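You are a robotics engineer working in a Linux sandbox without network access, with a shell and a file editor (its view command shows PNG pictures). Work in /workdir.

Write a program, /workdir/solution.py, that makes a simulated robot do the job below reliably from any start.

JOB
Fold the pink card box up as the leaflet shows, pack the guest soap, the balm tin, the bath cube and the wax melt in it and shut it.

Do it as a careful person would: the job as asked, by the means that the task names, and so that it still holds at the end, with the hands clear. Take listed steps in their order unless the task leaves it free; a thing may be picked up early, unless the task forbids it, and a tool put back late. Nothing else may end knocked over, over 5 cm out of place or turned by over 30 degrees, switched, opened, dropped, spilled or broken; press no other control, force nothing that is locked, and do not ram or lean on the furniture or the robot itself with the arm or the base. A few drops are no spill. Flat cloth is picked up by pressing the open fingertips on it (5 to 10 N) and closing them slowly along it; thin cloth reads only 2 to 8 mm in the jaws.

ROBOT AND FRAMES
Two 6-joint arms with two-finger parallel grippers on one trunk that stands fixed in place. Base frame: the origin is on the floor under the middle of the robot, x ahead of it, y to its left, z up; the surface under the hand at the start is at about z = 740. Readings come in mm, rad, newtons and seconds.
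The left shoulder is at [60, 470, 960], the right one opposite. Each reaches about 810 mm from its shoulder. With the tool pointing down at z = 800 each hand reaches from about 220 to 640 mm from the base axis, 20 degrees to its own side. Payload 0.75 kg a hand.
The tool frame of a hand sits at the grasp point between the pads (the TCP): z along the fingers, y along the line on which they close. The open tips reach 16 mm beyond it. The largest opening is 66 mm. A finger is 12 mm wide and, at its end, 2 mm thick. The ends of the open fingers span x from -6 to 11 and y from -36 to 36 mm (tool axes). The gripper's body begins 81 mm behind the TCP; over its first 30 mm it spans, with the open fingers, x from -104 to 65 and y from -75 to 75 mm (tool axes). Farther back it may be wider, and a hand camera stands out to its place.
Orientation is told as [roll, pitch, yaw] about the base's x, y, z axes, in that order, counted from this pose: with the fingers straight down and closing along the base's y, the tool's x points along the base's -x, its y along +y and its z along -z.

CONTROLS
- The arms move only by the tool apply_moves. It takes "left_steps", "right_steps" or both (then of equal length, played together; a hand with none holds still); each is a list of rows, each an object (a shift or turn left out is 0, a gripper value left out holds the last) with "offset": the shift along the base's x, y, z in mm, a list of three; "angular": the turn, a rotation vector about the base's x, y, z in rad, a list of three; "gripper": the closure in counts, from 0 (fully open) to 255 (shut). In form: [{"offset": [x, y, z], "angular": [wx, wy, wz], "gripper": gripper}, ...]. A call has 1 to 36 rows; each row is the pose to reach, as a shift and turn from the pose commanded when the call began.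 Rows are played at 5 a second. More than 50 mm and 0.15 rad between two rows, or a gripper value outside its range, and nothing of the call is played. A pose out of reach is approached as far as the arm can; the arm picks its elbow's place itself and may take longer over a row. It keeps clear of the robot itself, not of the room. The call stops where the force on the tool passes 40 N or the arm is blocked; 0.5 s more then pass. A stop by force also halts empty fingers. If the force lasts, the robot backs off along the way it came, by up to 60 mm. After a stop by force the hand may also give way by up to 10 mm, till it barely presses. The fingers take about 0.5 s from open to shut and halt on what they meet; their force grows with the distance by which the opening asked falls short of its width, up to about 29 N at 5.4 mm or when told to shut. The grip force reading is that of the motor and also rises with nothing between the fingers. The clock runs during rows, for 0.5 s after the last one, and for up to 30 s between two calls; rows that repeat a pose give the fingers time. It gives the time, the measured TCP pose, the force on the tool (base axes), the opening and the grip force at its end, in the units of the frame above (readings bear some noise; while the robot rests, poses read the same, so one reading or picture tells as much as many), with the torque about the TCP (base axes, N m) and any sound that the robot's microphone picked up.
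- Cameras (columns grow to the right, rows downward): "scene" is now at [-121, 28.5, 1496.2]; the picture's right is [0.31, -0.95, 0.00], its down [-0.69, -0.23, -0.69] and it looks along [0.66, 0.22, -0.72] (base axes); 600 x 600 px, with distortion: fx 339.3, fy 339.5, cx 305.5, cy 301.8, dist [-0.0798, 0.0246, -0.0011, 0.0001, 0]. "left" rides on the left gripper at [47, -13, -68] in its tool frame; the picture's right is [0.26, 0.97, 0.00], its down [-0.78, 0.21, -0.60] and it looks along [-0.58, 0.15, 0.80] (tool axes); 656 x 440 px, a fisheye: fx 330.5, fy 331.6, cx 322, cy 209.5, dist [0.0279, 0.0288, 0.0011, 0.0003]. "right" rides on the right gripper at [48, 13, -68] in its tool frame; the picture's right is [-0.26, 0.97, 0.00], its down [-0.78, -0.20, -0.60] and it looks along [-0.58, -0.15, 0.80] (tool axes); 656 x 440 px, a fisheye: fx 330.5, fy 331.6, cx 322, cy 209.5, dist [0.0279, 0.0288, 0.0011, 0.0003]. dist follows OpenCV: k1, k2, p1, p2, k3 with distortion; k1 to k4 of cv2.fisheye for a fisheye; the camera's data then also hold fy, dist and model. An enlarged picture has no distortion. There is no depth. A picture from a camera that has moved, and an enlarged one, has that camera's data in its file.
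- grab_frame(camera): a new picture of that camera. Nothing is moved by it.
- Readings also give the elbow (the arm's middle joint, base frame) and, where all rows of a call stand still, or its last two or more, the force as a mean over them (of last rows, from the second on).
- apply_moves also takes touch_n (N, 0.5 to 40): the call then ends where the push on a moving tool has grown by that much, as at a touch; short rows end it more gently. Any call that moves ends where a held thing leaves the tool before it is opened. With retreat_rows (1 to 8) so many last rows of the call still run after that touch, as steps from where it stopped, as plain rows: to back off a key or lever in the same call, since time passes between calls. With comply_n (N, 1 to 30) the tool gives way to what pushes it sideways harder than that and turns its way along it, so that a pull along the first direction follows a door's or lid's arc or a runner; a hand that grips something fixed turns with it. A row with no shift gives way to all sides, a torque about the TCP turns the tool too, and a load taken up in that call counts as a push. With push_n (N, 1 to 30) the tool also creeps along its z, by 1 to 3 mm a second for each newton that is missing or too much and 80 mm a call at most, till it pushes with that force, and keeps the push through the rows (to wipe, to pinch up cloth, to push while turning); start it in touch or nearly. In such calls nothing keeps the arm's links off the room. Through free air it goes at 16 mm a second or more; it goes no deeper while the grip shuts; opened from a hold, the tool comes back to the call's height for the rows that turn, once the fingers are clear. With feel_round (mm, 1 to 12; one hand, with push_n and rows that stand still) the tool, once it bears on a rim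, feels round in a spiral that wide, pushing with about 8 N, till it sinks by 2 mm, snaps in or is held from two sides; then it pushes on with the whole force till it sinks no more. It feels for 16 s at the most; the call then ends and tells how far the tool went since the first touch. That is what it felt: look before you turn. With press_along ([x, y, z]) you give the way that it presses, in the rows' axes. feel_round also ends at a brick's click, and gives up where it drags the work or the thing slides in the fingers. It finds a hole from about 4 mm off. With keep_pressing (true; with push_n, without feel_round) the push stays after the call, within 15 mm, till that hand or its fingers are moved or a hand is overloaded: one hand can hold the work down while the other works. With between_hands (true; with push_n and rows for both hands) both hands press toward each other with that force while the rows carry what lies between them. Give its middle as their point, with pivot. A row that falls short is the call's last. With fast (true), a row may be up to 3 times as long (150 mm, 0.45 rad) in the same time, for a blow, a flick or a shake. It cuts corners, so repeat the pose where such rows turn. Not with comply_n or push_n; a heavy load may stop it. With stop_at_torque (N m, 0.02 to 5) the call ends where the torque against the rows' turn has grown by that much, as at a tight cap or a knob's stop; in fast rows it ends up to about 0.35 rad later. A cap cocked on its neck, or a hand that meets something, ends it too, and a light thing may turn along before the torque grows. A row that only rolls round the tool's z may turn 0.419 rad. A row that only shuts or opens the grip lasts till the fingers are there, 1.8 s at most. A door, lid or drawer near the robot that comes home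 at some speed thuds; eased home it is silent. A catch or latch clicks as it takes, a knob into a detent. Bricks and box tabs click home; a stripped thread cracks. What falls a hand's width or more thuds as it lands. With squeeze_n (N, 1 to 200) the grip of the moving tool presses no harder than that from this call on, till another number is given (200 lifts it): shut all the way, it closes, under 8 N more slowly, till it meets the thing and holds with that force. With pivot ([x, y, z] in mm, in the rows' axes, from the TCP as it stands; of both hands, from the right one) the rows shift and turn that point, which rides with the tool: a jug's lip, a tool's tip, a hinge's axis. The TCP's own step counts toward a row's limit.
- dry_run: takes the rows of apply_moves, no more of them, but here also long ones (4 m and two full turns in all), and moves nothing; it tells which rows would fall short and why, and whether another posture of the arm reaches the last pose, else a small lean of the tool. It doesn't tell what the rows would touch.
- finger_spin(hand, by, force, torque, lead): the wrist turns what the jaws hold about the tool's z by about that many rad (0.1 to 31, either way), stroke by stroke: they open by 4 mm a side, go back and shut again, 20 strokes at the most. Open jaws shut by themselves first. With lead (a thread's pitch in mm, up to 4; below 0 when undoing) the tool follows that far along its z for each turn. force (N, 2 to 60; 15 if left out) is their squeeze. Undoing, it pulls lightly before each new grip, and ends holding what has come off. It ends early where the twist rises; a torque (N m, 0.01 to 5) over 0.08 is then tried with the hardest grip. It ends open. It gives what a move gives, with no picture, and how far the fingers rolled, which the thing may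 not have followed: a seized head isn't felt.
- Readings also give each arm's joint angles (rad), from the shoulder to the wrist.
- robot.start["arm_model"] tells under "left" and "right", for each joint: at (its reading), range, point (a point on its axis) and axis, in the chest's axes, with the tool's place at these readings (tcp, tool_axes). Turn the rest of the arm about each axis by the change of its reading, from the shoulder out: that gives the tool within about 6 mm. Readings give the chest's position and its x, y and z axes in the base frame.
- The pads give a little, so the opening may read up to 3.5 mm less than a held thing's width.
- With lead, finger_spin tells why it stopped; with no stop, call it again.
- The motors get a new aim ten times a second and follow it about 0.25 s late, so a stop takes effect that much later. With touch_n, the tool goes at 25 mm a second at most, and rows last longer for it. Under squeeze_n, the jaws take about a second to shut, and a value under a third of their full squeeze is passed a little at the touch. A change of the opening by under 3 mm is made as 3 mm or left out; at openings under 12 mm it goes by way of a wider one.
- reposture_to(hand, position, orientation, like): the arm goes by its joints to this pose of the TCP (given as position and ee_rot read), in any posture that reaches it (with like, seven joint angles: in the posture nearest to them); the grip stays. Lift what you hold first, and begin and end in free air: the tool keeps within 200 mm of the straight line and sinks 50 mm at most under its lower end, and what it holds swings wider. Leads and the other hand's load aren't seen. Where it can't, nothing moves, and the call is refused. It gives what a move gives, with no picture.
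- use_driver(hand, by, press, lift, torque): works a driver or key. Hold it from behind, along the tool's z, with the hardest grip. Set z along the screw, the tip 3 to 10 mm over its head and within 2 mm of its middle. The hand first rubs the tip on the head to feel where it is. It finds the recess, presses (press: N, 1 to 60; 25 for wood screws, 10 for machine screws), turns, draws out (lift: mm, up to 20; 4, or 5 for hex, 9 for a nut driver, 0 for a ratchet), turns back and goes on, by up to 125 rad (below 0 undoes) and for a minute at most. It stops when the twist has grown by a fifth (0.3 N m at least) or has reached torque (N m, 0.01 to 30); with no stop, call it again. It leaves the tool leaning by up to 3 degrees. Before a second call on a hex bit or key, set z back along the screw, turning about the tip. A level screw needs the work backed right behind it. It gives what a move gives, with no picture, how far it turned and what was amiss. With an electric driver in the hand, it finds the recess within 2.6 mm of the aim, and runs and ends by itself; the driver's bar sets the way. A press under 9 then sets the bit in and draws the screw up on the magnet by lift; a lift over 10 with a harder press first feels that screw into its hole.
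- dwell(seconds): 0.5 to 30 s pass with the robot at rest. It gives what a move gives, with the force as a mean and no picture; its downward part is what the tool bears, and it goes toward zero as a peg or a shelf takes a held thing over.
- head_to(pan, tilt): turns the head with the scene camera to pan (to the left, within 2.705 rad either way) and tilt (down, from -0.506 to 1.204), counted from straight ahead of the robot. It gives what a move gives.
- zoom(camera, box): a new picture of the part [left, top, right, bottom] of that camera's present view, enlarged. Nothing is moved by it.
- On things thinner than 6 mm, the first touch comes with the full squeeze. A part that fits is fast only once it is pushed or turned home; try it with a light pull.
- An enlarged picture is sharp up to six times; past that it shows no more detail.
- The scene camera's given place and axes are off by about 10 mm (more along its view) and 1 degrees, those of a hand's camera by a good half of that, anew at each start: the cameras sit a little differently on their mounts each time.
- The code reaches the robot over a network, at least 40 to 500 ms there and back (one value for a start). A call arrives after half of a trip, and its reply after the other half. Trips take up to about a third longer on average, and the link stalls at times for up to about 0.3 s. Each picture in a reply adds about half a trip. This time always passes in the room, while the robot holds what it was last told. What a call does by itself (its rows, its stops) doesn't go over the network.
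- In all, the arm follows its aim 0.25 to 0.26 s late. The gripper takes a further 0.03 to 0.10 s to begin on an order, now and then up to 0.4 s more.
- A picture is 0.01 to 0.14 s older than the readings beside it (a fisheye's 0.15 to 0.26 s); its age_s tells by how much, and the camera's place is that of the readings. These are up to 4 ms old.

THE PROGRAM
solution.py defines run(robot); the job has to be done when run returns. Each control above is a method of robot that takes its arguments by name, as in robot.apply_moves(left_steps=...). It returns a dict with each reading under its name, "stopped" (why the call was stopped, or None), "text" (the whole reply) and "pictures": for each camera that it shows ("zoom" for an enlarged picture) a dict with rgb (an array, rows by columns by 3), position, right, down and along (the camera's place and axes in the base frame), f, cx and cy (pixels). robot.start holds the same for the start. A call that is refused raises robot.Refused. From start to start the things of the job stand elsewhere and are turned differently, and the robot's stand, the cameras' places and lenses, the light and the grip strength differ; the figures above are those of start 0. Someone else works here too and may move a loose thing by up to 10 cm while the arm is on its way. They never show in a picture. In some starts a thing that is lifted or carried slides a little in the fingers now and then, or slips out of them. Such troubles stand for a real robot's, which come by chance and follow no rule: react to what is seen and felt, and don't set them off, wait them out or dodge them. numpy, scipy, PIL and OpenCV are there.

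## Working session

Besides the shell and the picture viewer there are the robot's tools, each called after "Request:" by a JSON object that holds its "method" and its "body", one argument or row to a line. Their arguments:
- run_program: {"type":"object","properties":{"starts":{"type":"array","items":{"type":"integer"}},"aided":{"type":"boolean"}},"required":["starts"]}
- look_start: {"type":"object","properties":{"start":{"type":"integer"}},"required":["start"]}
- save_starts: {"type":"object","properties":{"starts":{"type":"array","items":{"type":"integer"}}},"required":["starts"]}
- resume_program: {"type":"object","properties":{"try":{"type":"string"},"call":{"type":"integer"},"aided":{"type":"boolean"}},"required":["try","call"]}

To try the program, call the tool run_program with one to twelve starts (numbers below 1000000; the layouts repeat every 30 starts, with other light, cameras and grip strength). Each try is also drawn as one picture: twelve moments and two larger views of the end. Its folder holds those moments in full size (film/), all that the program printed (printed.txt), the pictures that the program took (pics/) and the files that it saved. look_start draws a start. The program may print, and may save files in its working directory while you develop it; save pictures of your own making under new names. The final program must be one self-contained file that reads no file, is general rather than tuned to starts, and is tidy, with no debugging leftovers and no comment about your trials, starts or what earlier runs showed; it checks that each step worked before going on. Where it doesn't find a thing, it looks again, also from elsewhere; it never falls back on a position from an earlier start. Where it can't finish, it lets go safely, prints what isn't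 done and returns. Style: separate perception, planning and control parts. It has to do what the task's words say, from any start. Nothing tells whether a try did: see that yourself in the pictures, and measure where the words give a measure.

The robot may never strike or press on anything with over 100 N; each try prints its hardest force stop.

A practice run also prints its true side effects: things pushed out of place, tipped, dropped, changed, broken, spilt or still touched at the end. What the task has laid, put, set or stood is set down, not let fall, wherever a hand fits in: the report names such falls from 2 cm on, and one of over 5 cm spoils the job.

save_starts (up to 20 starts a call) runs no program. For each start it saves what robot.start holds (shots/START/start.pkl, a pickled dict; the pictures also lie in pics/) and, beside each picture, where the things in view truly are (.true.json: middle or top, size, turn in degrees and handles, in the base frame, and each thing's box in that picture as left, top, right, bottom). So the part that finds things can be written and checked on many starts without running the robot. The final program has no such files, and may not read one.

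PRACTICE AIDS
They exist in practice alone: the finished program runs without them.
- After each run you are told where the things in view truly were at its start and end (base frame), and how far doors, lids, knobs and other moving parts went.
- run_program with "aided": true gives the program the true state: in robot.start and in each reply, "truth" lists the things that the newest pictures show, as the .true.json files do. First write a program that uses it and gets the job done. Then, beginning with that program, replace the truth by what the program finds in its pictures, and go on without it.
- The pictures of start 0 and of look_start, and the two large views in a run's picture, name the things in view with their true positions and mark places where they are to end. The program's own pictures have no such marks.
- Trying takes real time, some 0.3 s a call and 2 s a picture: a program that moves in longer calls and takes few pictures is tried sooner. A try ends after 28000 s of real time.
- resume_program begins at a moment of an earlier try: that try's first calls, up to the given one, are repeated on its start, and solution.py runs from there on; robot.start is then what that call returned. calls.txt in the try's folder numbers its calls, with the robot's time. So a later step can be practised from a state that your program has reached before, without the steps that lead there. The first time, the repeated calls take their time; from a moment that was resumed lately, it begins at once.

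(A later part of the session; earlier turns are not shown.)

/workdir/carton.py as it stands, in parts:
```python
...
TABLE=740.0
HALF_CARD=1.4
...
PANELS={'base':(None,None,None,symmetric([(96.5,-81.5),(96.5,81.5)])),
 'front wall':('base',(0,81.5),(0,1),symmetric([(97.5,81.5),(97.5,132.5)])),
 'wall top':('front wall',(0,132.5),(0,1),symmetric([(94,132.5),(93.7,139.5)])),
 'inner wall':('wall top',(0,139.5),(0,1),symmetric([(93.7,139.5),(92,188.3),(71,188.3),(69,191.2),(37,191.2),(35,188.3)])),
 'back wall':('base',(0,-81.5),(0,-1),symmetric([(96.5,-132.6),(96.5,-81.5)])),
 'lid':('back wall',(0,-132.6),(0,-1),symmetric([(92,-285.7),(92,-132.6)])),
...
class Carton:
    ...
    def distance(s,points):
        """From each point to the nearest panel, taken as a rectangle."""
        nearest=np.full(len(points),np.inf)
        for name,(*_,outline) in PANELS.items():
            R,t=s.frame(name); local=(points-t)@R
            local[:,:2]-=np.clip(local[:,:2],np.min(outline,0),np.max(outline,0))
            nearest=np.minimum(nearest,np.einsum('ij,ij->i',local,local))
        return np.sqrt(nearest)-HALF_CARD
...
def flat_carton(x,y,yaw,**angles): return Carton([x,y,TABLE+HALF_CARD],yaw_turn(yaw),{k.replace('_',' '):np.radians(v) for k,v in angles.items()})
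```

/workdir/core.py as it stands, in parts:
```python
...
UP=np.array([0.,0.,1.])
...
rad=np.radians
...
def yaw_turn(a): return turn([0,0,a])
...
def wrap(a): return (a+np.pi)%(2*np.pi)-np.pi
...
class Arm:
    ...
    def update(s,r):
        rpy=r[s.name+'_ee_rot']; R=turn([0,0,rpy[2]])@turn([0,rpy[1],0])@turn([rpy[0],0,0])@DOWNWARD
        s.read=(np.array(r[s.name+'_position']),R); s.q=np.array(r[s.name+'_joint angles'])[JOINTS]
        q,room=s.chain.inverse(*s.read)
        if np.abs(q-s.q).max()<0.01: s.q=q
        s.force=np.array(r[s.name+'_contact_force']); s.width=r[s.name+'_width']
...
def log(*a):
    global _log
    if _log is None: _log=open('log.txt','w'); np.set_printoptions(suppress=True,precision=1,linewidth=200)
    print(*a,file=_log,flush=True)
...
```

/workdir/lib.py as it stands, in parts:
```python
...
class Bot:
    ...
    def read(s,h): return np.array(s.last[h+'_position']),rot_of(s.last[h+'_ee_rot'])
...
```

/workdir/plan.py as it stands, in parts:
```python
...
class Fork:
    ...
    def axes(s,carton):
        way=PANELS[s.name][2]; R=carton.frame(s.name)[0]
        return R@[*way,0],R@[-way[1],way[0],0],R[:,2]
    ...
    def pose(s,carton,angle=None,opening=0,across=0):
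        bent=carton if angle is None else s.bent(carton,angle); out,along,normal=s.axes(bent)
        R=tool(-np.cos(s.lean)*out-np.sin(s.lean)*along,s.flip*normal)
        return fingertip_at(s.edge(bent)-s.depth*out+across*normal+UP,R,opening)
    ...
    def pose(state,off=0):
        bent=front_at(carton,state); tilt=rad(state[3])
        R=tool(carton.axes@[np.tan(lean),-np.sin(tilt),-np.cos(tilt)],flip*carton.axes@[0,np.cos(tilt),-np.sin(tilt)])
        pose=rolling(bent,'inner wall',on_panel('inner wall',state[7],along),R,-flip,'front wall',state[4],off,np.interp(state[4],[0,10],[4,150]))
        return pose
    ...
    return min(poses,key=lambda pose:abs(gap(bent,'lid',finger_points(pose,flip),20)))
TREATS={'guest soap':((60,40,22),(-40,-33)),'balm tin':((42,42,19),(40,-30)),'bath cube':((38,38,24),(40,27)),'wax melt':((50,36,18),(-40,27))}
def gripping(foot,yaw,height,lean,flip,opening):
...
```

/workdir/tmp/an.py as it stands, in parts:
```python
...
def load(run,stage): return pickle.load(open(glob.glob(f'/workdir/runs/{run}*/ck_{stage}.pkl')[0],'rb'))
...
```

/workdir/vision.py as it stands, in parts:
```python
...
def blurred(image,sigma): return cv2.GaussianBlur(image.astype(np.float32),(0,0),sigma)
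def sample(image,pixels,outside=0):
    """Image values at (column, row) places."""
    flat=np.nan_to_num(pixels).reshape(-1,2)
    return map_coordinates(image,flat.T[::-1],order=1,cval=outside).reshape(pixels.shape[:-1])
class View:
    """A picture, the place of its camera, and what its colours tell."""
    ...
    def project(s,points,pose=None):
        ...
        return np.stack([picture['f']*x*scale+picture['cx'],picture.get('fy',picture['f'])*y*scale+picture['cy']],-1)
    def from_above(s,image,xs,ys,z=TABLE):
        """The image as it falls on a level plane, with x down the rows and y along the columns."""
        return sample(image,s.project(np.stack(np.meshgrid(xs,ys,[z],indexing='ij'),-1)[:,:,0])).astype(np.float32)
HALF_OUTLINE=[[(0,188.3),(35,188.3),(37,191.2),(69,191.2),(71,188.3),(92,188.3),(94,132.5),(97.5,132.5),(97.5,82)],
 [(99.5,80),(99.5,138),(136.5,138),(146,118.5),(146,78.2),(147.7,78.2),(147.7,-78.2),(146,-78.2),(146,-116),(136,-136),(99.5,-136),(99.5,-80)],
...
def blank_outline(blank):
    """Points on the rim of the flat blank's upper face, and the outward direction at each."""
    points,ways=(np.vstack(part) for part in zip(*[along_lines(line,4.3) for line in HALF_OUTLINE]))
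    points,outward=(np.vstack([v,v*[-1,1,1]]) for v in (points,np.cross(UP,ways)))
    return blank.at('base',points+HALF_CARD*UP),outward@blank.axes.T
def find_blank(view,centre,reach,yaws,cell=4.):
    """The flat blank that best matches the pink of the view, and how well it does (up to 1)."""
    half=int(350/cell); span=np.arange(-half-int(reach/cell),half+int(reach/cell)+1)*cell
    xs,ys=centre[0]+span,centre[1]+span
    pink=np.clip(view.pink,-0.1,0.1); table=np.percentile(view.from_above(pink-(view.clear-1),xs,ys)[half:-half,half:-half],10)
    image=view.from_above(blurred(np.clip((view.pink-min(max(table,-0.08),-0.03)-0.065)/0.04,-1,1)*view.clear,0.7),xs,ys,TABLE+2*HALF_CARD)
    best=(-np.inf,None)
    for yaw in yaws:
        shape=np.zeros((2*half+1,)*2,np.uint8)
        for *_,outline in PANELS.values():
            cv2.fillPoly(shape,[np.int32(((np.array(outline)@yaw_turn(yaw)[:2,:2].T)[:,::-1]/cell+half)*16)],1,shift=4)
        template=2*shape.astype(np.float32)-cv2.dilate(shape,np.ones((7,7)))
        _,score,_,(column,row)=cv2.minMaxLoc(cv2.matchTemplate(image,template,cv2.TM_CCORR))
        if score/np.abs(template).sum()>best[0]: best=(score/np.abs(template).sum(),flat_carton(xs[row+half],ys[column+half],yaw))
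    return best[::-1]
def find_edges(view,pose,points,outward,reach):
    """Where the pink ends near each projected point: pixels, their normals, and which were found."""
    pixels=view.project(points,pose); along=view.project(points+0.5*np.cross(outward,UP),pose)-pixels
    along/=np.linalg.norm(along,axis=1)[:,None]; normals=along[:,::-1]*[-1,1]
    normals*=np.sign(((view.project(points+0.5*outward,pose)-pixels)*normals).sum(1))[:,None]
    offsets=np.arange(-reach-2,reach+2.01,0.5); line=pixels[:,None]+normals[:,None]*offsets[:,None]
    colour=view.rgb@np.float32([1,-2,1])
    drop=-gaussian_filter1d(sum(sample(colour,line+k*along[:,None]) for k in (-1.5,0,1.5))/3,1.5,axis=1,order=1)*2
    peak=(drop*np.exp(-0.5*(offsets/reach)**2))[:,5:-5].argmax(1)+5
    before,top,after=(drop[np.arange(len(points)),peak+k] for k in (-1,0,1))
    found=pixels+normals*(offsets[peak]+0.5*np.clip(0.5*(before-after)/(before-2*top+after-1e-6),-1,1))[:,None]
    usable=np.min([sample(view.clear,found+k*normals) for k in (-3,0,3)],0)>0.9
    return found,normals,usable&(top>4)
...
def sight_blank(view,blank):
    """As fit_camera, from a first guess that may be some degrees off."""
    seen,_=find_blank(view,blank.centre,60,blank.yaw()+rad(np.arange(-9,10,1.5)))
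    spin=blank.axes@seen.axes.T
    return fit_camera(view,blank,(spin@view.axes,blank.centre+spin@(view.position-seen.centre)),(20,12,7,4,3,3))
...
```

View /workdir/tmp/a.png

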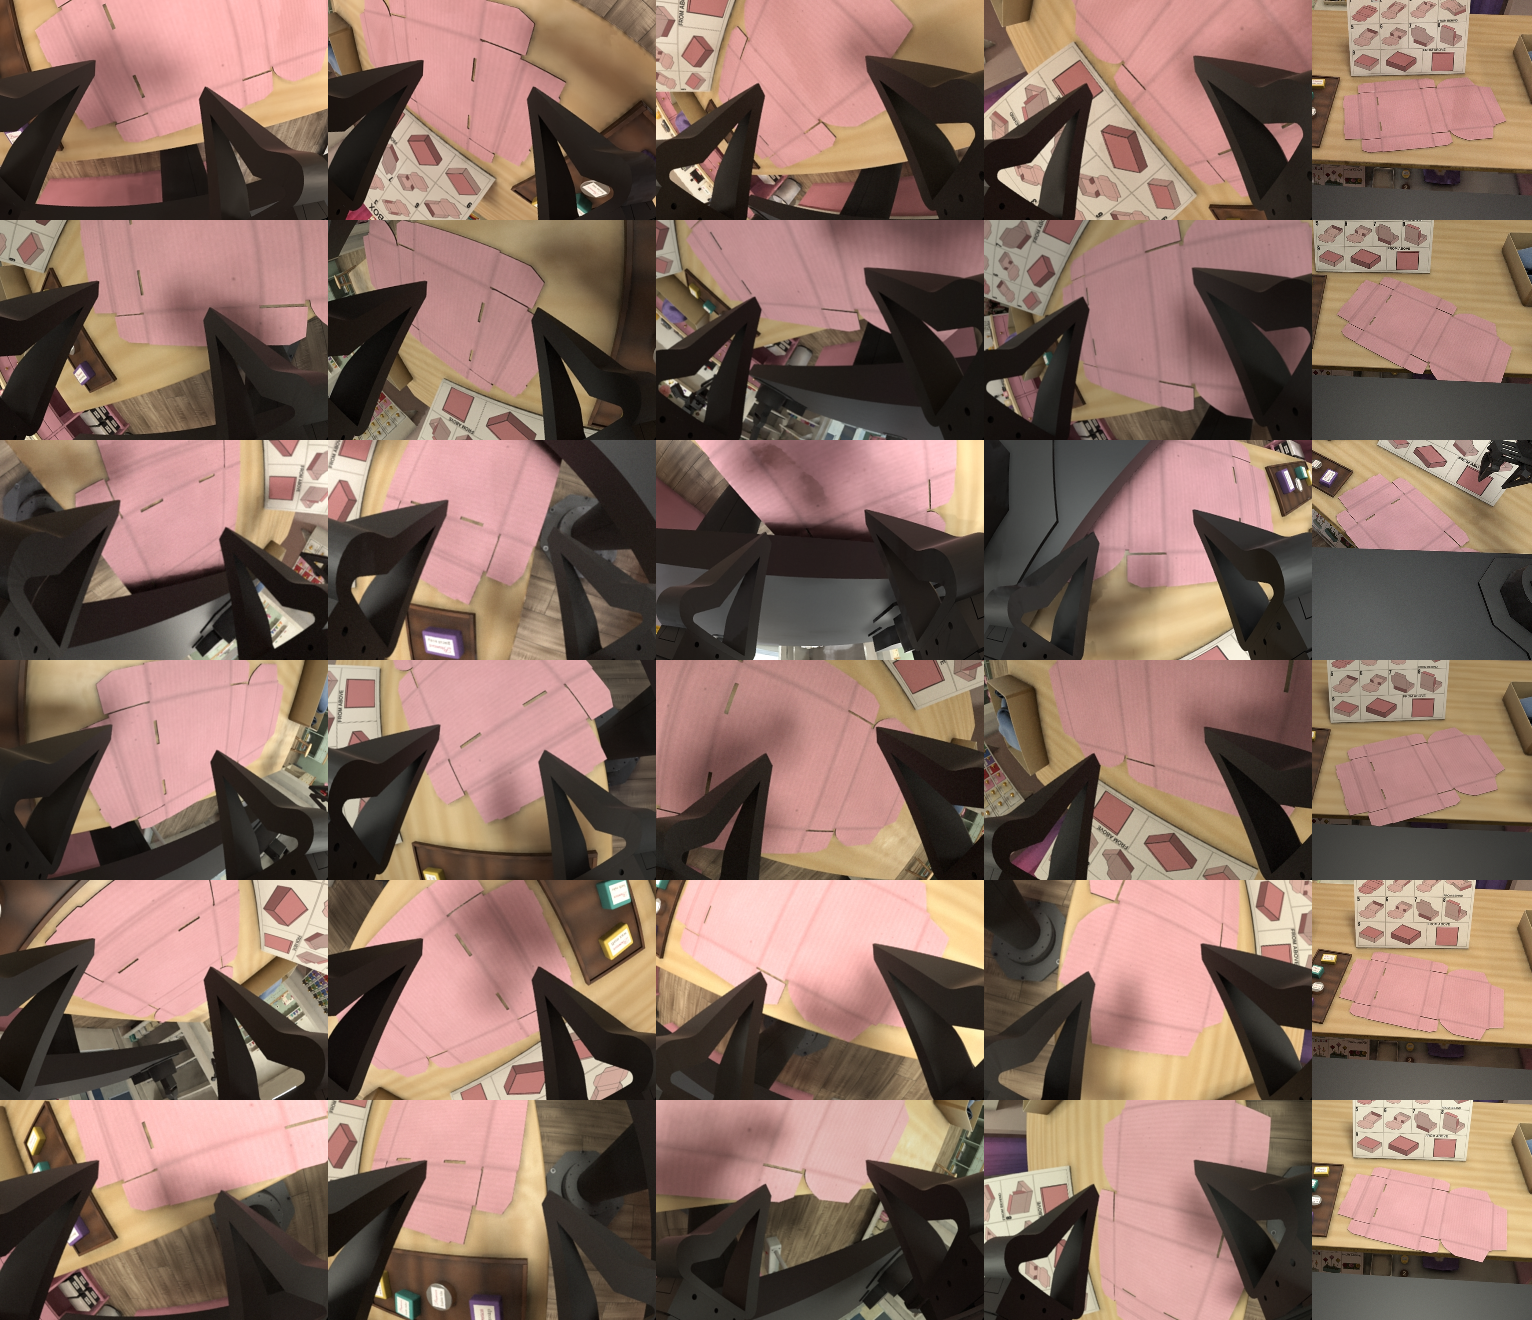

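```bash
cd /workdir; cat > tmp/v4.py <<'P'
import sys; sys.path.insert(0,'/workdir')
import pickle,json,time,glob
from vision import *
from PIL import Image
np.set_printoptions(suppress=True,precision=1,linewidth=200)
ims=[]; out={}
for n in (0,6,8,14,18,20):
    D=pickle.load(open(f'/workdir/runs/061_start{n}/data.pkl','rb'))
    T={t['name']:t for t in D['zoom']['truth']}; b=T['pink card box']; c=flat_carton(*b['centre'][:2],rad(b['yaw']+180))
    z=View(D['zoom']['pictures']['zoom']); pose,W,good,tot=sight_blank(z,c); spin=pose[0]@z.axes.T; shift=pose[1]-z.position
    V={}
    for k,cam in (('wide','scene'),('zoom','zoom'),('tray','zoom')):
        v=View(D[k]['pictures'][cam]); V[k]=(v.picture,(spin@v.axes,v.position+shift))
    out[n]=(V,{t['name']:t for k in V for t in D[k]['truth']}); v=View(*V['wide'])
    print(n,[(k,t['centre'],t.get('size'),t.get('yaw')) for k,t in out[n][1].items() if 'basket' in k or 'leaflet' in k])
    xs,ys=np.arange(1000,100,-2.5),np.arange(750,-750,-2.5)
    im=np.dstack([v.from_above(v.rgb[...,i],xs,ys) for i in range(3)]).astype(np.uint8).copy()
    for x in range(200,1000,100): cv2.line(im,(0,int((1000-x)/2.5)),(12,int((1000-x)/2.5)),(0,255,0))
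    ims.append(im)
pickle.dump(out,open('/workdir/tmp/rooms.pkl','wb'))
Image.fromarray(np.vstack([np.hstack(ims[:3]),np.hstack(ims[3:])])).save('/workdir/tmp/a.png')
P
python3 tmp/v4.py
```

```text
0 [('orders basket', [685.0, -565.0, 782.0], [290.0, 220.0, 85.0], 0.0)]
6 [('returns basket', [635.0, 485.0, 782.0], [290.0, 220.0, 85.0], 0.0), ('orders basket', [635.0, -565.0, 782.0], [290.0, 220.0, 85.0], 0.0)]
8 [('box leaflet', [578.0, -449.0, 873.0], [420.0, 193.0, 265.0], -129.0)]
14 [('returns basket', [635.0, 435.0, 782.0], [290.0, 220.0, 85.0], 0.0)]
18 [('orders basket', [685.0, -565.0, 782.0], [290.0, 220.0, 85.0], 0.0)]
20 []
```

View /workdir/tmp/a.png

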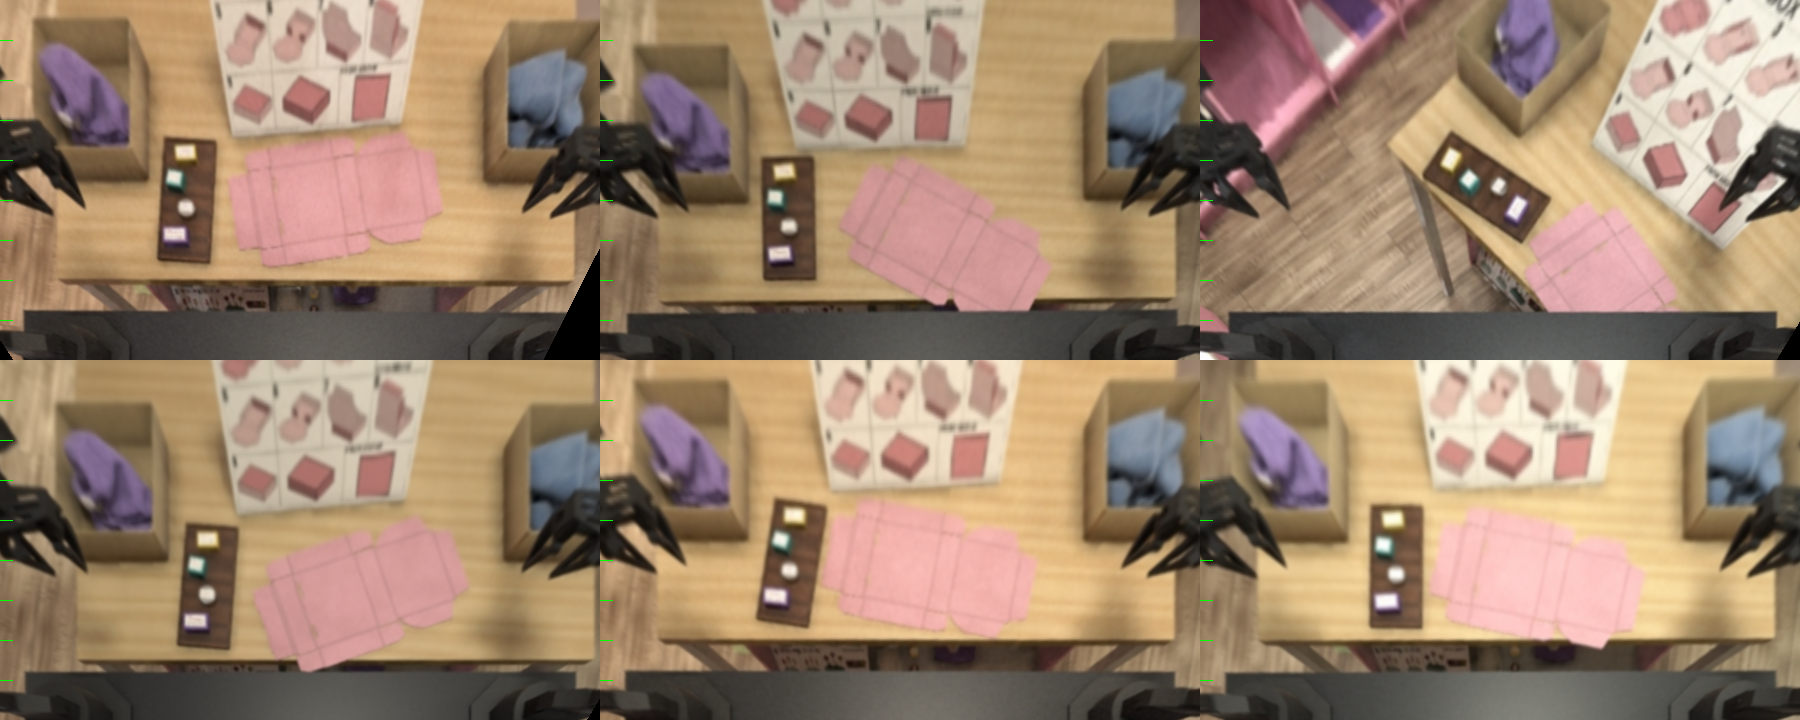

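```bash
cd /workdir; cat > tmp/v5.py <<'P'
import sys; sys.path.insert(0,'/workdir')
import pickle
from vision import *
from PIL import Image
np.set_printoptions(suppress=True,precision=2,linewidth=200)
R=pickle.load(open('/workdir/tmp/rooms.pkl','rb')); ims=[]
for n in (0,6,18,20):
    V,T=R[n]; v=View(*V['tray']); u,w=v.project(T['treat tray']['centre']).astype(int); ims.append(cv2.resize(v.picture['rgb'][w-130:w+120,u-75:u+75],None,fx=2.6,fy=2.6,interpolation=cv2.INTER_CUBIC))
    o=[]
    for k in ('guest soap','balm tin','bath cube','wax melt'):
        t=T[k]; c=np.array(t['centre']); a=yaw_turn(rad(t['yaw'])); near=min([a@[t['size'][0]/2*i,t['size'][1]/2*j,0] for i,j in((1,0),(-1,0),(0,1),(0,-1))],key=lambda p:p[0])
        o+=[[int(sample(v.rgb[...,i],v.project(p)[None])[0]) for i in range(3)] for p in (c+near,c+near*.88+UP*t['size'][2]/2,c+near*.5+UP*t['size'][2]/2)]
    o+=[[int(sample(v.rgb[...,i],v.project(np.array(T['treat tray']['centre'])+p)[None])[0]) for i in range(3)] for p in ([0,-45,0],[-100,110,0])]
    print(n,v.picture['f'],int(v.white),str(o).replace(', ',' '))
Image.fromarray(np.hstack(ims)).save('/workdir/tmp/a.png')
P
python3 tmp/v5.py
```

```text
0 1174.6 194 [[40 26 42] [104 76 113] [232 216 205] [57 35 24] [170 162 160] [149 134 120] [23 31 25] [74 123 110] [233 225 208] [61 44 15] [181 147 66] [242 222 190] [102 71 53] [180 143 97]]
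6 1171.3 181 [[29 18 27] [102 77 110] [192 184 167] [52 31 18] [126 119 108] [204 192 175] [22 38 34] [81 129 115] [192 180 163] [65 50 17] [191 163 86] [226 217 197] [87 64 47] [160 131 87]]
18 1172.1 218 [[27 13 22] [118 85 122] [250 237 222] [63 38 21] [136 125 110] [158 148 131] [23 35 28] [85 144 127] [246 242 222] [65 48 16] [217 179 82] [250 240 212] [97 68 50] [201 166 116]]
20 1178.9 233 [[40 26 37] [143 110 158] [240 239 229] [72 46 29] [159 154 141] [219 216 208] [27 42 33] [100 172 155] [250 249 241] [82 62 23] [243 211 102] [234 233 224] [116 85 63] [215 185 134]]
```

View /workdir/tmp/a.png

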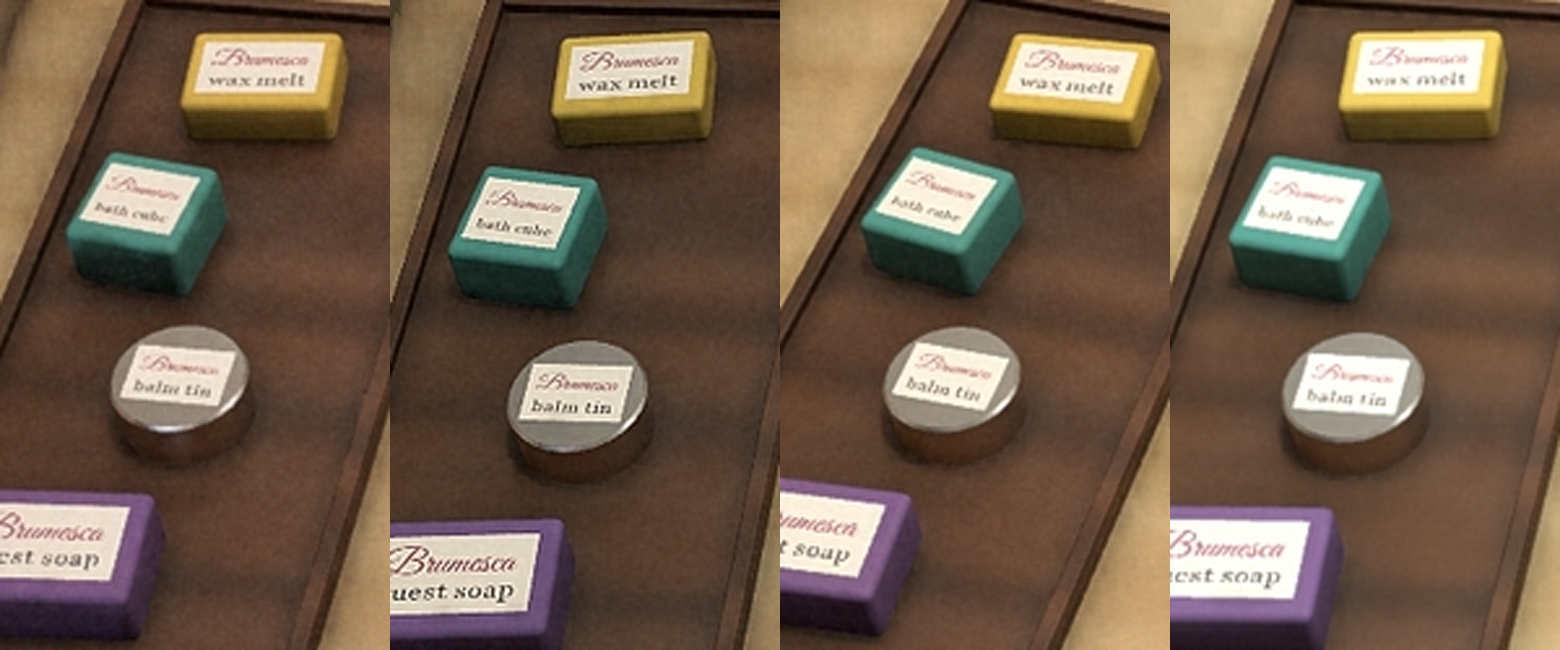

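```bash
cd /workdir; python3 - <<'P'
s=open('vision.py').read()
a=s.index('def find_blank'); b=s.index('def find_edges')
s=s[:a]+'''class TopView:
    """A square grid on a level plane, on which shapes are sought."""
    def __init__(s,view,centre,reach,cell,z):
        span=np.arange(-reach,reach+cell/2,cell); s.view,s.cell=view,cell
        s.points=np.stack(np.meshgrid(centre[0]+span,centre[1]+span,[z],indexing='ij'),-1)[:,:,0]; s.pixels=view.project(s.points)
    def of(s,image): return sample(image,s.pixels).astype(np.float32)
    def stamp(s,outlines,yaw,radius):
        half=int(radius/s.cell); shape=np.zeros((2*half+1,)*2,np.uint8)
        for outline in outlines:
            cv2.fillPoly(shape,[np.int32(((np.array(outline)@yaw_turn(yaw)[:2,:2].T)[:,::-1]/s.cell+half)*16)],1,shift=4)
        return shape.astype(np.float32)
    def best_match(s,layers,yaws):
        """Score, place and yaw at which the pairs of image and template agree most."""
        best=(-np.inf,None,None)
        for yaw in yaws:
            scores=sum(cv2.matchTemplate(image,template,cv2.TM_CCORR) for image,template in layers(yaw))
            _,score,_,(column,row)=cv2.minMaxLoc(scores); half=(len(s.points)-len(scores))//2
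            if score>best[0]: best=(score,s.points[row+half,column+half],yaw)
        return best
def ringed(shape,width):
    """A template that counts for a shape and against the ring round it."""
    template=2*shape-cv2.dilate(shape,np.ones((2*width+1,)*2))
    return template/np.abs(template).sum()
def find_blank(view,centre,reach,yaws):
    """The flat blank that best matches the pink of the view, and how well it does (up to 1)."""
    top=TopView(view,centre,reach+350,4,TABLE+2*HALF_CARD)
    table=np.percentile(top.of(np.clip(view.pink,-0.1,0.1)+1-view.clear)[87:-87,87:-87],10)
    image=top.of(blurred(np.clip((view.pink-np.clip(table,-0.08,-0.03)-0.065)/0.04,-1,1)*view.clear,0.7))
    outlines=[panel[3] for panel in PANELS.values()]
    score,place,yaw=top.best_match(lambda yaw:[(image,ringed(top.stamp(outlines,yaw,350),3))],yaws)
    return flat_carton(*place[:2],yaw),score
'''+s[b:]
a=s.index('    def from_above'); b=s.index('HALF_OUTLINE=')
s=s[:a]+'''    def against(s,wood):
        """Brightness and hue (two logarithms) beside the colour of the table."""
        red,green,blue=cv2.split((s.rgb+4)/(wood+4).astype(np.float32))
        return green,np.dstack([np.log(red/green),np.log(blue/green)])
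'''+s[b:]
s+='''HUES={'white':((-0.14,0.31),0.17),'guest soap':((0.3,0.95),0.4),'balm tin':((-0.14,0.31),0.17),'bath cube':((-1.1,0.25),0.6),'wax melt':((0.03,-0.7),0.4)}
def likeness(hue,name):
    middle,spread=HUES[name]
    return np.clip(2-2*np.linalg.norm(hue-middle,axis=2)/spread+0.5,0,1)
class Room:
    """The table's colour and near edge, the tray, and the things that the hands must keep off."""
    def __init__(s,view,blank):
        top=TopView(view,(500,0),700,5,TABLE); x,y,_=np.moveaxis(top.points,-1,0)
        colours=np.dstack([top.of(channel) for channel in cv2.split(view.rgb)])
        s.wood=np.median(colours[(abs(x-480)<120)&(abs(y)<400)&(top.of(view.card)<-0.9)],0)
        light,hue=view.against(s.wood); brightness=top.of(light)
        table=(brightness>0.62)&(top.of(np.linalg.norm(hue,axis=2))<0.14)
        share=(table|(top.of(view.card)>0.5))[:,abs(y[0])<400].mean(1)
        s.edge=x[(np.convolve(share,[1]*8+[-1]*8,'same')*(x[:,0]<400)).argmax(),0]
        dark=np.where(x>s.edge,np.clip((0.72-brightness)*8,-1,1),0).astype(np.float32)
        _,s.tray,s.tray_yaw=top.best_match(lambda yaw:[(dark,ringed(top.stamp([rectangle(*TRAY)],yaw,200),4))],rad(np.arange(0,180,2)))
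        white=(top.of(likeness(hue,'white'))>0.5)&(brightness>0.8)&(x>s.edge)
        white=cv2.morphologyEx(white.astype(np.uint8),cv2.MORPH_CLOSE,np.ones((3,3)))
        _,labels,stats,_=cv2.connectedComponentsWithStats(white); sheet=labels==1+stats[1:,4].argmax()
        foot=x[sheet].min(); width=y[sheet&(x<foot+80)]
        leaflet=[(foot+0.65*rise,along,TABLE+rise) for rise in range(0,280,14) for along in np.arange(width.min(),width.max()+14,14)]
        known=(s.off_tray(top.points)<35)|(blank.distance(top.points.reshape(-1,3)).reshape(x.shape)<25)|((x>foot-10)&(abs(y-width.mean())<np.ptp(width)/2+90))
        other=cv2.morphologyEx((~table&~known&(x>s.edge+20)&(x<900)).astype(np.uint8),cv2.MORPH_OPEN,np.ones((3,3)))
        s.obstacles=np.vstack([leaflet,*[top.points[::3,::3][other[::3,::3]>0]+rise*UP for rise in (25,55,85)]])
    def off_tray(s,points):
        """How far outside the tray's rim the points lie."""
        return (np.abs((points-s.tray)@yaw_turn(s.tray_yaw))[...,:2]-np.divide(TRAY,2)).max(-1)
def find_treat(view,room,name,centre,reach):
    """The point that a treat stands on and its yaw, from its coloured top and white label, and how well they match (up to 1)."""
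    length,width,height=TREATS[name]; top=TopView(view,centre,reach+45,1.5,TRAY_FLOOR+height); light,hue=view.against(room.wood)
    maps={kind:top.of(likeness(hue,kind)*np.clip(light*5-(3 if HUES[kind]==HUES['white'] else 0.5),0,1)) for kind in HUES}
    foreign=sum(maps[kind] for kind in HUES if kind not in (name,'balm tin'))
    def layers(yaw):
        label=top.stamp([rectangle(0.76*length,0.7*width)],yaw,45); face=top.stamp([top_of(name)],yaw,45)
        frame,ring=face-label,cv2.dilate(face,np.ones((7,7)))-face
        return [(maps['white'],label/label.sum()/2),(maps[name],frame/frame.sum()/2),(foreign,-ring/ring.sum()/2)]
    score,place,yaw=top.best_match(layers,rad(np.arange(0,180,4)))
    floor=TRAY_FLOOR if room.off_tray(place)<0 else TABLE
    place=place+(place-view.position)*(floor-TRAY_FLOOR)/(place-view.position)[2]
    return place-height*UP,yaw,score
'''
open('vision.py','w').write(s)
s=open('carton.py').read()
s+='''TRAY,TRAY_FLOOR=(300,130),746.0
TREATS={'guest soap':(60,40,22),'balm tin':(42,42,19),'bath cube':(38,38,24),'wax melt':(50,36,18)}
def rectangle(length,width): return np.array([(1,1),(-1,1),(-1,-1),(1,-1)])*(length/2,width/2)
def top_of(name):
    length,width,_=TREATS[name]
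    return [width/2*np.array([np.cos(a),np.sin(a)]) for a in rad(np.arange(0,360,20))] if name=='balm tin' else rectangle(length,width)
'''
open('carton.py','w').write(s)
s=open('plan.py').read()
s=s.replace("TREATS={'guest soap':((60,40,22),(-40,-33)),'balm tin':((42,42,19),(40,-30)),'bath cube':((38,38,24),(40,27)),'wax melt':((50,36,18),(-40,27))}","SLOTS={'guest soap':(-40,-33),'balm tin':(40,-30),'bath cube':(40,27),'wax melt':(-40,27)}")
open('plan.py','w').write(s)
P
cat > tmp/v6.py <<'P'
import sys; sys.path.insert(0,'/workdir')
import pickle,time
from vision import *
from PIL import Image
np.set_printoptions(suppress=True,precision=1,linewidth=200)
R=pickle.load(open('/workdir/tmp/rooms.pkl','rb')); ims=[]
for n in R:
    V,T=R[n]; v=View(*V['wide']); t0=time.time(); c,sc=find_blank(v,(420,-60),240,rad(np.arange(-180,180,3))); r=Room(v,c); t=T['treat tray']
    print(n,'edge',r.edge,r.wood,'tray',r.tray[:2]-t['centre'][:2],round((np.degrees(r.tray_yaw)-t['yaw'])%180-90),len(r.obstacles),'%.1f'%(time.time()-t0),end=' ')
    top=TopView(v,(550,0),750,3,TABLE); im=np.dstack([top.of(ch) for ch in cv2.split(v.rgb)]).astype(np.uint8)[::-1,::-1].copy()
    for p in r.obstacles: cv2.circle(im,(int((750-p[1])/3),int((1300-p[0])/3)),1,(255,0,0),-1)
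    ims.append(im[100:400]); z=View(*V['tray']); t0=time.time()
    for k in TREATS:
        p,yaw,sc=find_treat(z,r,k,r.tray,230); print('|',p[:2]-T[k]['centre'][:2],round((np.degrees(yaw)-T[k]['yaw']+45)%90-45),'%.2f'%sc,end=' ')
    print('%.1f'%(time.time()-t0))
Image.fromarray(np.vstack([np.hstack(ims[:3]),np.hstack(ims[3:])])).save('/workdir/tmp/a.png')
P
python3 tmp/v6.py
```

```text
0 edge 305.0 [210.8 171.5 123.3] tray [8. 4.] -1 3015 1.1 | [ 0. -1.] 1 0.76 | [-1.  -0.5] -45 0.80 | [ 0. -2.] -4 0.75 | [ 0. -2.] -1 0.71 1.6
6 edge 250.0 [191.8 160.7 113.7] tray [4. 3.] 0 3120 0.7 | [-3.5 -3.5] 2 0.78 | [-5. -2.] 42 0.77 | [-4. -2.] -7 0.76 | [-3.  -2.5] 4 0.71 1.3Traceback (most recent call last):
  File "/workdir/tmp/v6.py", line 8, in <module>
    V,T=R[n]; v=View(*V['wide']); t0=time.time(); c,sc=find_blank(v,(420,-60),240,rad(np.arange(-180,180,3))); r=Room(v,c); t=T['treat tray']
                                                                                                                              ~^^^^^^^^^^^^^^
KeyError: 'treat tray'
```

View /workdir/tmp/a.png

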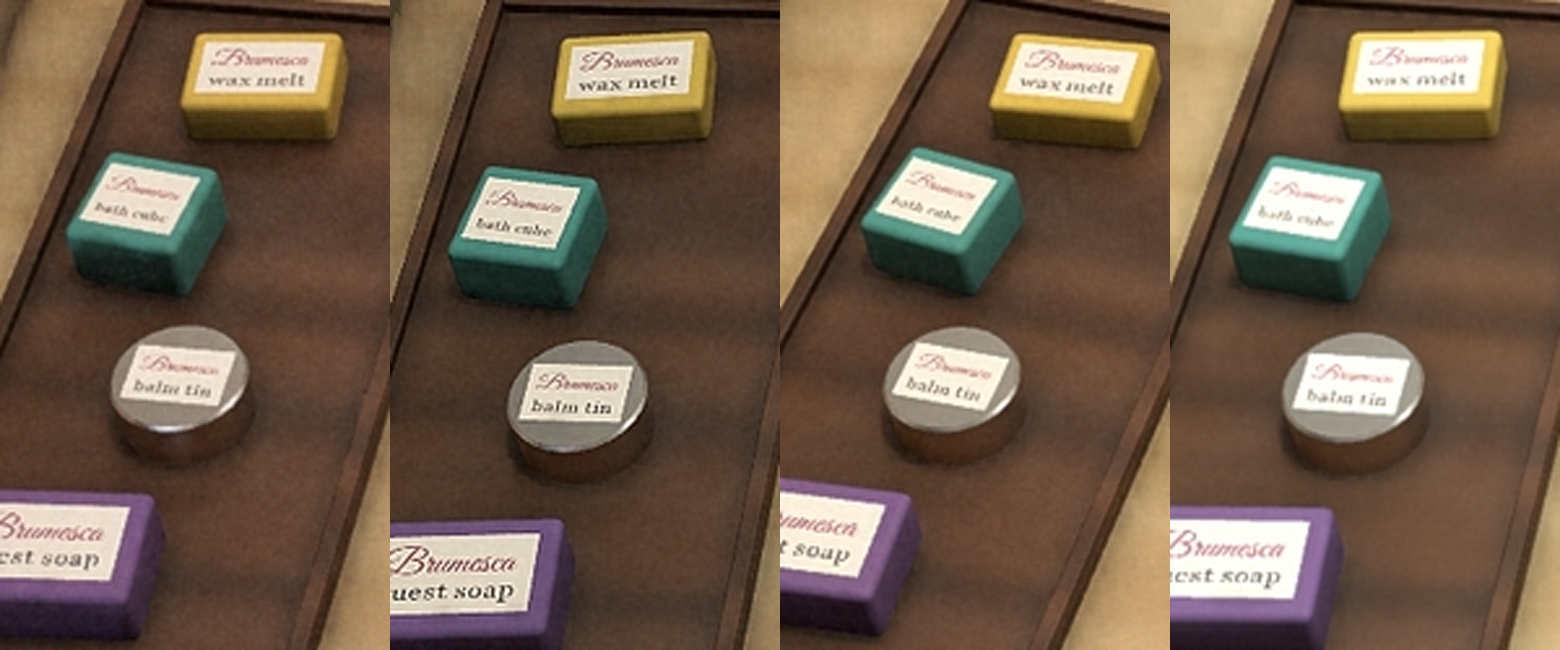

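```bash
cd /workdir; sed -i "s/t=T\['treat tray'\]/t=T.get('treat tray',{'centre':[528,35],'yaw':-34})/; s/p\[:2\]-T\[k\]\['centre'\]\[:2\],round((np.degrees(yaw)-T\[k\]\['yaw'\]+45)%90-45)/p[:2]-T.get(k,t)['centre'][:2],round((np.degrees(yaw)-T.get(k,t)['yaw']+45)%90-45)/" tmp/v6.py; python3 tmp/v6.py
```

```text
0 edge 305.0 [210.8 171.5 123.3] tray [8. 4.] -1 3015 1.1 | [ 0. -1.] 1 0.76 | [-1.  -0.5] -45 0.80 | [ 0. -2.] -4 0.75 | [ 0. -2.] -1 0.71 2.3
6 edge 250.0 [191.8 160.7 113.7] tray [4. 3.] 0 3120 1.1 | [-3.5 -3.5] 2 0.78 | [-5. -2.] 42 0.77 | [-4. -2.] -7 0.76 | [-3.  -2.5] 4 0.71 2.3
8 edge 225.0 [187.  162.3 130.8] tray [7. 0.] 0 3496 1.1 | [ 57.5 112.5] -24 0.09 | [25.5 73. ] 12 0.11 | [-4.5 -2. ] -3 0.54 | [-3. -2.] 0 0.60 2.0
14 edge 255.0 [187.  158.1 111.6] tray [6. 1.] 1 2745 1.1 | [-1.5 -2.5] -1 0.78 | [-1.5 -2.5] -33 0.83 | [-0.5 -1. ] -2 0.77 | [-0.5 -1.5] 1 0.71 1.2
18 edge 305.0 [222.7 183.7 129.8] tray [10.  1.] -1 2952 0.7 | [ 0.5 -2. ] -1 0.75 | [-0.5 -1.5] -39 0.79 | [ 0. -1.] 2 0.75 | [-1.  -2.5] 1 0.71 1.4
20 edge 305.0 [237.1 205.8 148.6] tray [7. 3.] 1 3096 1.0 | [-2.5 -2.5] 3 0.74 | [-2.  -0.5] 43 0.72 | [-3. -1.] -6 0.74 | [-2.5 -1. ] 5 0.72 2.4
```

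View /workdir/tmp/a.png

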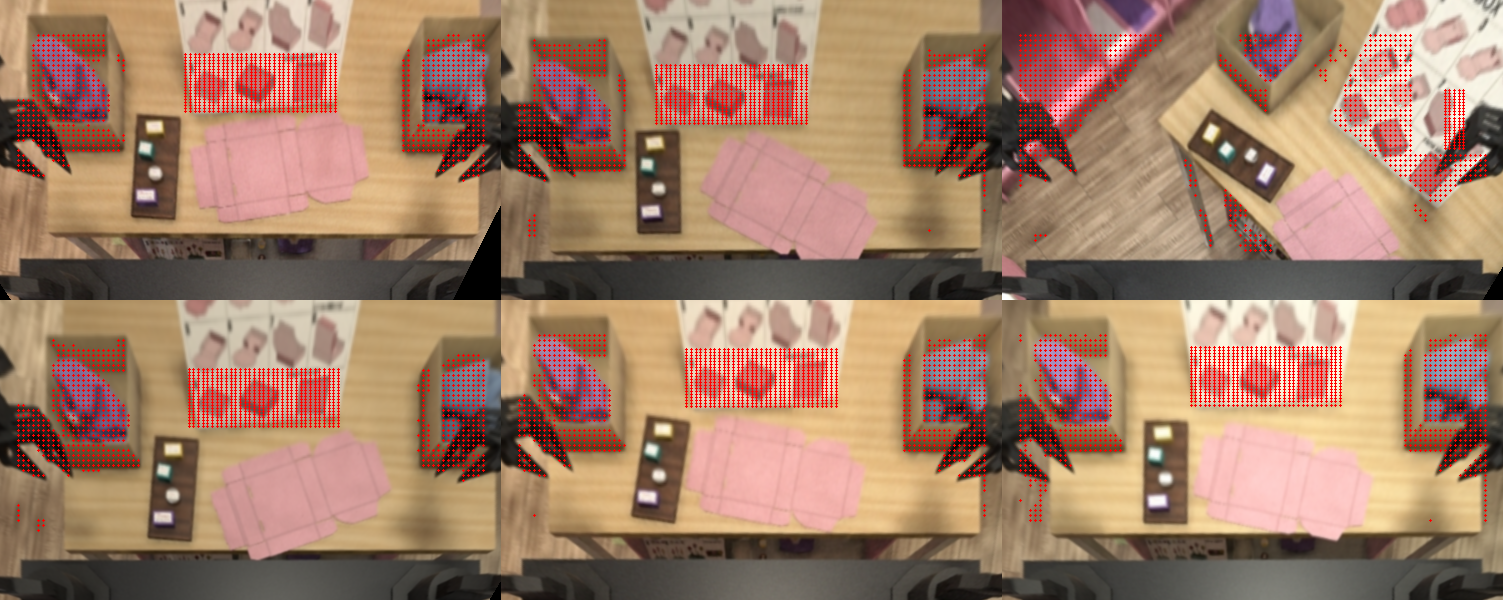

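```bash
cd /workdir; python3 - <<'P'
s=open('vision.py').read()
s=s.replace("""        colours=np.dstack([top.of(channel) for channel in cv2.split(view.rgb)])
        s.wood=np.median(colours[(abs(x-480)<120)&(abs(y)<400)&(top.of(view.card)<-0.9)],0)
        light,hue=view.against(s.wood); brightness=top.of(light)
        table=(brightness>0.62)""","""        light,hue=view.against(table_colour(view,blank)); brightness=top.of(light)
        table=(brightness>0.58)""")
s=s.replace("class Room:",'''def table_colour(view,blank):
    """The colour round the flat blank."""
    points,outward=blank_outline(blank); pixels=view.project(points+20*outward); pixels=pixels[sample(view.card,pixels)<-0.9]
    return np.array([np.percentile(sample(channel,pixels),60) for channel in cv2.split(view.rgb)])
class Room:''')
s=s.replace("The table's colour and near edge,","The table's near edge,")
s=s.replace("def find_treat(view,room,name,centre,reach):","def find_treat(view,wood,room,name,centre,reach):").replace("view.against(room.wood)","view.against(wood)")
s=s.replace("foot=x[sheet].min(); width","foot=s.leaflet=x[sheet].min(); width")
s=s.replace("""        other=cv2.morphologyEx((~table&~known&(x>s.edge+20)&(x<900)).astype(np.uint8),cv2.MORPH_OPEN,np.ones((3,3)))
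""","""        other=cv2.morphologyEx((~table&~known&(x>s.edge+20)&(x<900)).astype(np.uint8),cv2.MORPH_OPEN,np.ones((3,3)))
        _,labels,stats,_=cv2.connectedComponentsWithStats(other); other=other*(stats[labels,4]>150)
""")
s=s.replace("rad(np.arange(0,180,2)))\n        white","rad(np.arange(0,180,2)))\n        s.tray=s.tray+(s.tray-view.position)*8/(s.tray-view.position)[2]\n        white")
open('vision.py','w').write(s)
P
cat > tmp/v7.py <<'P'
import sys; sys.path.insert(0,'/workdir')
import pickle,time,json
from vision import *
np.set_printoptions(suppress=True,precision=0,linewidth=200); out={}
for n in range(30):
    st=pickle.load(open(f'/workdir/shots/{n}/start.pkl','rb')); T={}
    for k in ('left','right','scene'): T.update({t['name']:t for t in json.load(open(f'/workdir/shots/{n}/pics/000_{k}.true.json'))['things']})
    b=T['pink card box']; c=flat_carton(*b['centre'][:2],rad(b['yaw']+180)); v=View(st['pictures']['scene']); v=View(v.picture,sight_blank(v,c)[0]); r=Room(v,c)
    tr={k:find_treat(v,table_colour(v,c),r,k,r.tray,200) for k in TREATS}
    right=min((r.tray+yaw_turn(r.tray_yaw)@[*p,0])[1] for p in rectangle(*TRAY)); out[n]=(c,r,tr,T)
    print(n,c.centre[:2],round(np.degrees(c.yaw())),'edge',r.edge,'leaf',r.leaflet-r.edge,'tray',r.tray[:2],round(np.degrees(wrap(2*r.tray_yaw))/2),'yt',round(right),[round(x[2],1).__float__() for x in tr.values()],[T[k]['centre'][:2] for k in T if 'basket' in k])
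pickle.dump(out,open('/workdir/tmp/layouts.pkl','wb'))
P
python3 tmp/v7.py
```

```text
0 [493. -20.] 9 edge 300.0 leaf 360.0 tray [488. 282.] -4 yt 207 [0.6, 0.8, 0.5, 0.5] []
1 [468.  -6.] -8 edge 255.0 leaf 375.0 tray [429. 322.] -2 yt 251 [0.5, 0.7, 0.5, 0.5] []
2 [438. -58.] -11 edge 305.0 leaf 385.0 tray [538. 277.] -8 yt 192 [0.5, 0.7, 0.5, 0.5] []
3 [418. -46.] -6 edge 250.0 leaf 390.0 tray [439. 267.] 8 yt 182 [0.5, 0.8, 0.5, 0.5] [[635.0, 485.0]]
4 [ 402. -102.] 3 edge 255.0 leaf 375.0 tray [429. 228.] -4 yt 152 [0.5, 0.7, 0.5, 0.5] [[635.0, 435.0]]
5 [441. -62.] 22 edge 300.0 leaf 380.0 tray [488. 267.] 10 yt 177 [0.5, 0.8, 0.5, 0.5] []
6 [420. -54.] -28 edge 250.0 leaf 380.0 tray [444. 277.] 0 yt 212 [0.5, 0.7, 0.5, 0.4] []
7 [408. -66.] 0 edge 255.0 leaf 395.0 tray [493. 233.] -8 yt 147 [0.5, 0.8, 0.5, 0.5] [[635.0, 435.0]]
8 [ 289. -251.] -55 edge 230.0 leaf 155.0 tray [523.  35.] 56 yt -126 [0.5, 0.7, 0.5, 0.5] []
9 [462. -11.] 6 edge 300.0 leaf 390.0 tray [484. 277.] 4 yt 202 [0.5, 0.8, 0.5, 0.5] []
10 [436. -37.] -4 edge 300.0 leaf 400.0 tray [493. 262.] -8 yt 177 [0.5, 0.8, 0.5, 0.5] []
11 [440. -47.] -20 edge 250.0 leaf 385.0 tray [859. -94.] -90 yt -244 [0.4, 0.7, 0.4, 0.4] []
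12 [406. -98.] -19 edge 250.0 leaf 365.0 tray [444. 213.] -2 yt 142 [0.5, 0.8, 0.5, 0.5] []
13 [438. -22.] 19 edge 300.0 leaf 385.0 tray [676. -64.] 84 yt -220 [0.4, 0.6, 0.4, 0.4] []
14 [395. -88.] 19 edge 250.0 leaf 370.0 tray [429. 228.] -4 yt 152 [0.5, 0.8, 0.5, 0.5] []
15 [459. -57.] 6 edge 250.0 leaf 385.0 tray [444. 252.] 2 yt 182 [0.5, 0.8, 0.5, 0.5] []
16 [434. -85.] -13 edge 255.0 leaf 385.0 tray [439. 218.] 0 yt 153 [0.5, 0.8, 0.5, 0.5] []
17 [ 472. -157.] 3 edge 255.0 leaf 360.0 tray [899. 470.] -82 yt 313 [0.2, 0.4, 0.2, 0.2] []
18 [485.  -6.] -11 edge 300.0 leaf 375.0 tray [484. 267.] -8 yt 182 [0.5, 0.8, 0.5, 0.5] [[685.0, 485.0]]
19 [472. -44.] 4 edge 305.0 leaf 375.0 tray [493. 272.] 2 yt 202 [0.5, 0.8, 0.5, 0.5] []
20 [463. -26.] -12 edge 300.0 leaf 385.0 tray [473. 257.] 0 yt 192 [0.5, 0.7, 0.5, 0.5] []
21 [479. -20.] 7 edge 305.0 leaf 405.0 tray [488. 262.] 0 yt 197 [0.5, 0.8, 0.5, 0.5] []
22 [472.  -4.] -1 edge 300.0 leaf 370.0 tray [474. 263.] -2 yt 192 [0.5, 0.8, 0.5, 0.5] []
23 [446.  29.] 2 edge 255.0 leaf 380.0 tray [414. 322.] -8 yt 237 [0.5, 0.7, 0.5, 0.5] []
24 [457. -28.] 9 edge 300.0 leaf 385.0 tray [ 854. -143.] 82 yt -301 [0.4, 0.7, 0.3, 0.4] []
25 [461. -90.] -7 edge 250.0 leaf 405.0 tray [503. 228.] -4 yt 152 [0.5, 0.8, 0.5, 0.5] [[635.0, 435.0]]
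26 [461. -64.] 3 edge 300.0 leaf 405.0 tray [483. 257.] -2 yt 187 [0.5, 0.8, 0.5, 0.5] [[685.0, 485.0]]
27 [432. -16.] 9 edge 300.0 leaf 380.0 tray [503. 262.] 2 yt 192 [0.5, 0.7, 0.5, 0.5] []
28 [463. -28.] 18 edge 300.0 leaf 425.0 tray [479. 267.] -4 yt 192 [0.5, 0.7, 0.5, 0.5] []
29 [415. -64.] -22 edge 250.0 leaf 400.0 tray [449. 227.] 0 yt 162 [0.5, 0.8, 0.5, 0.5] []
```

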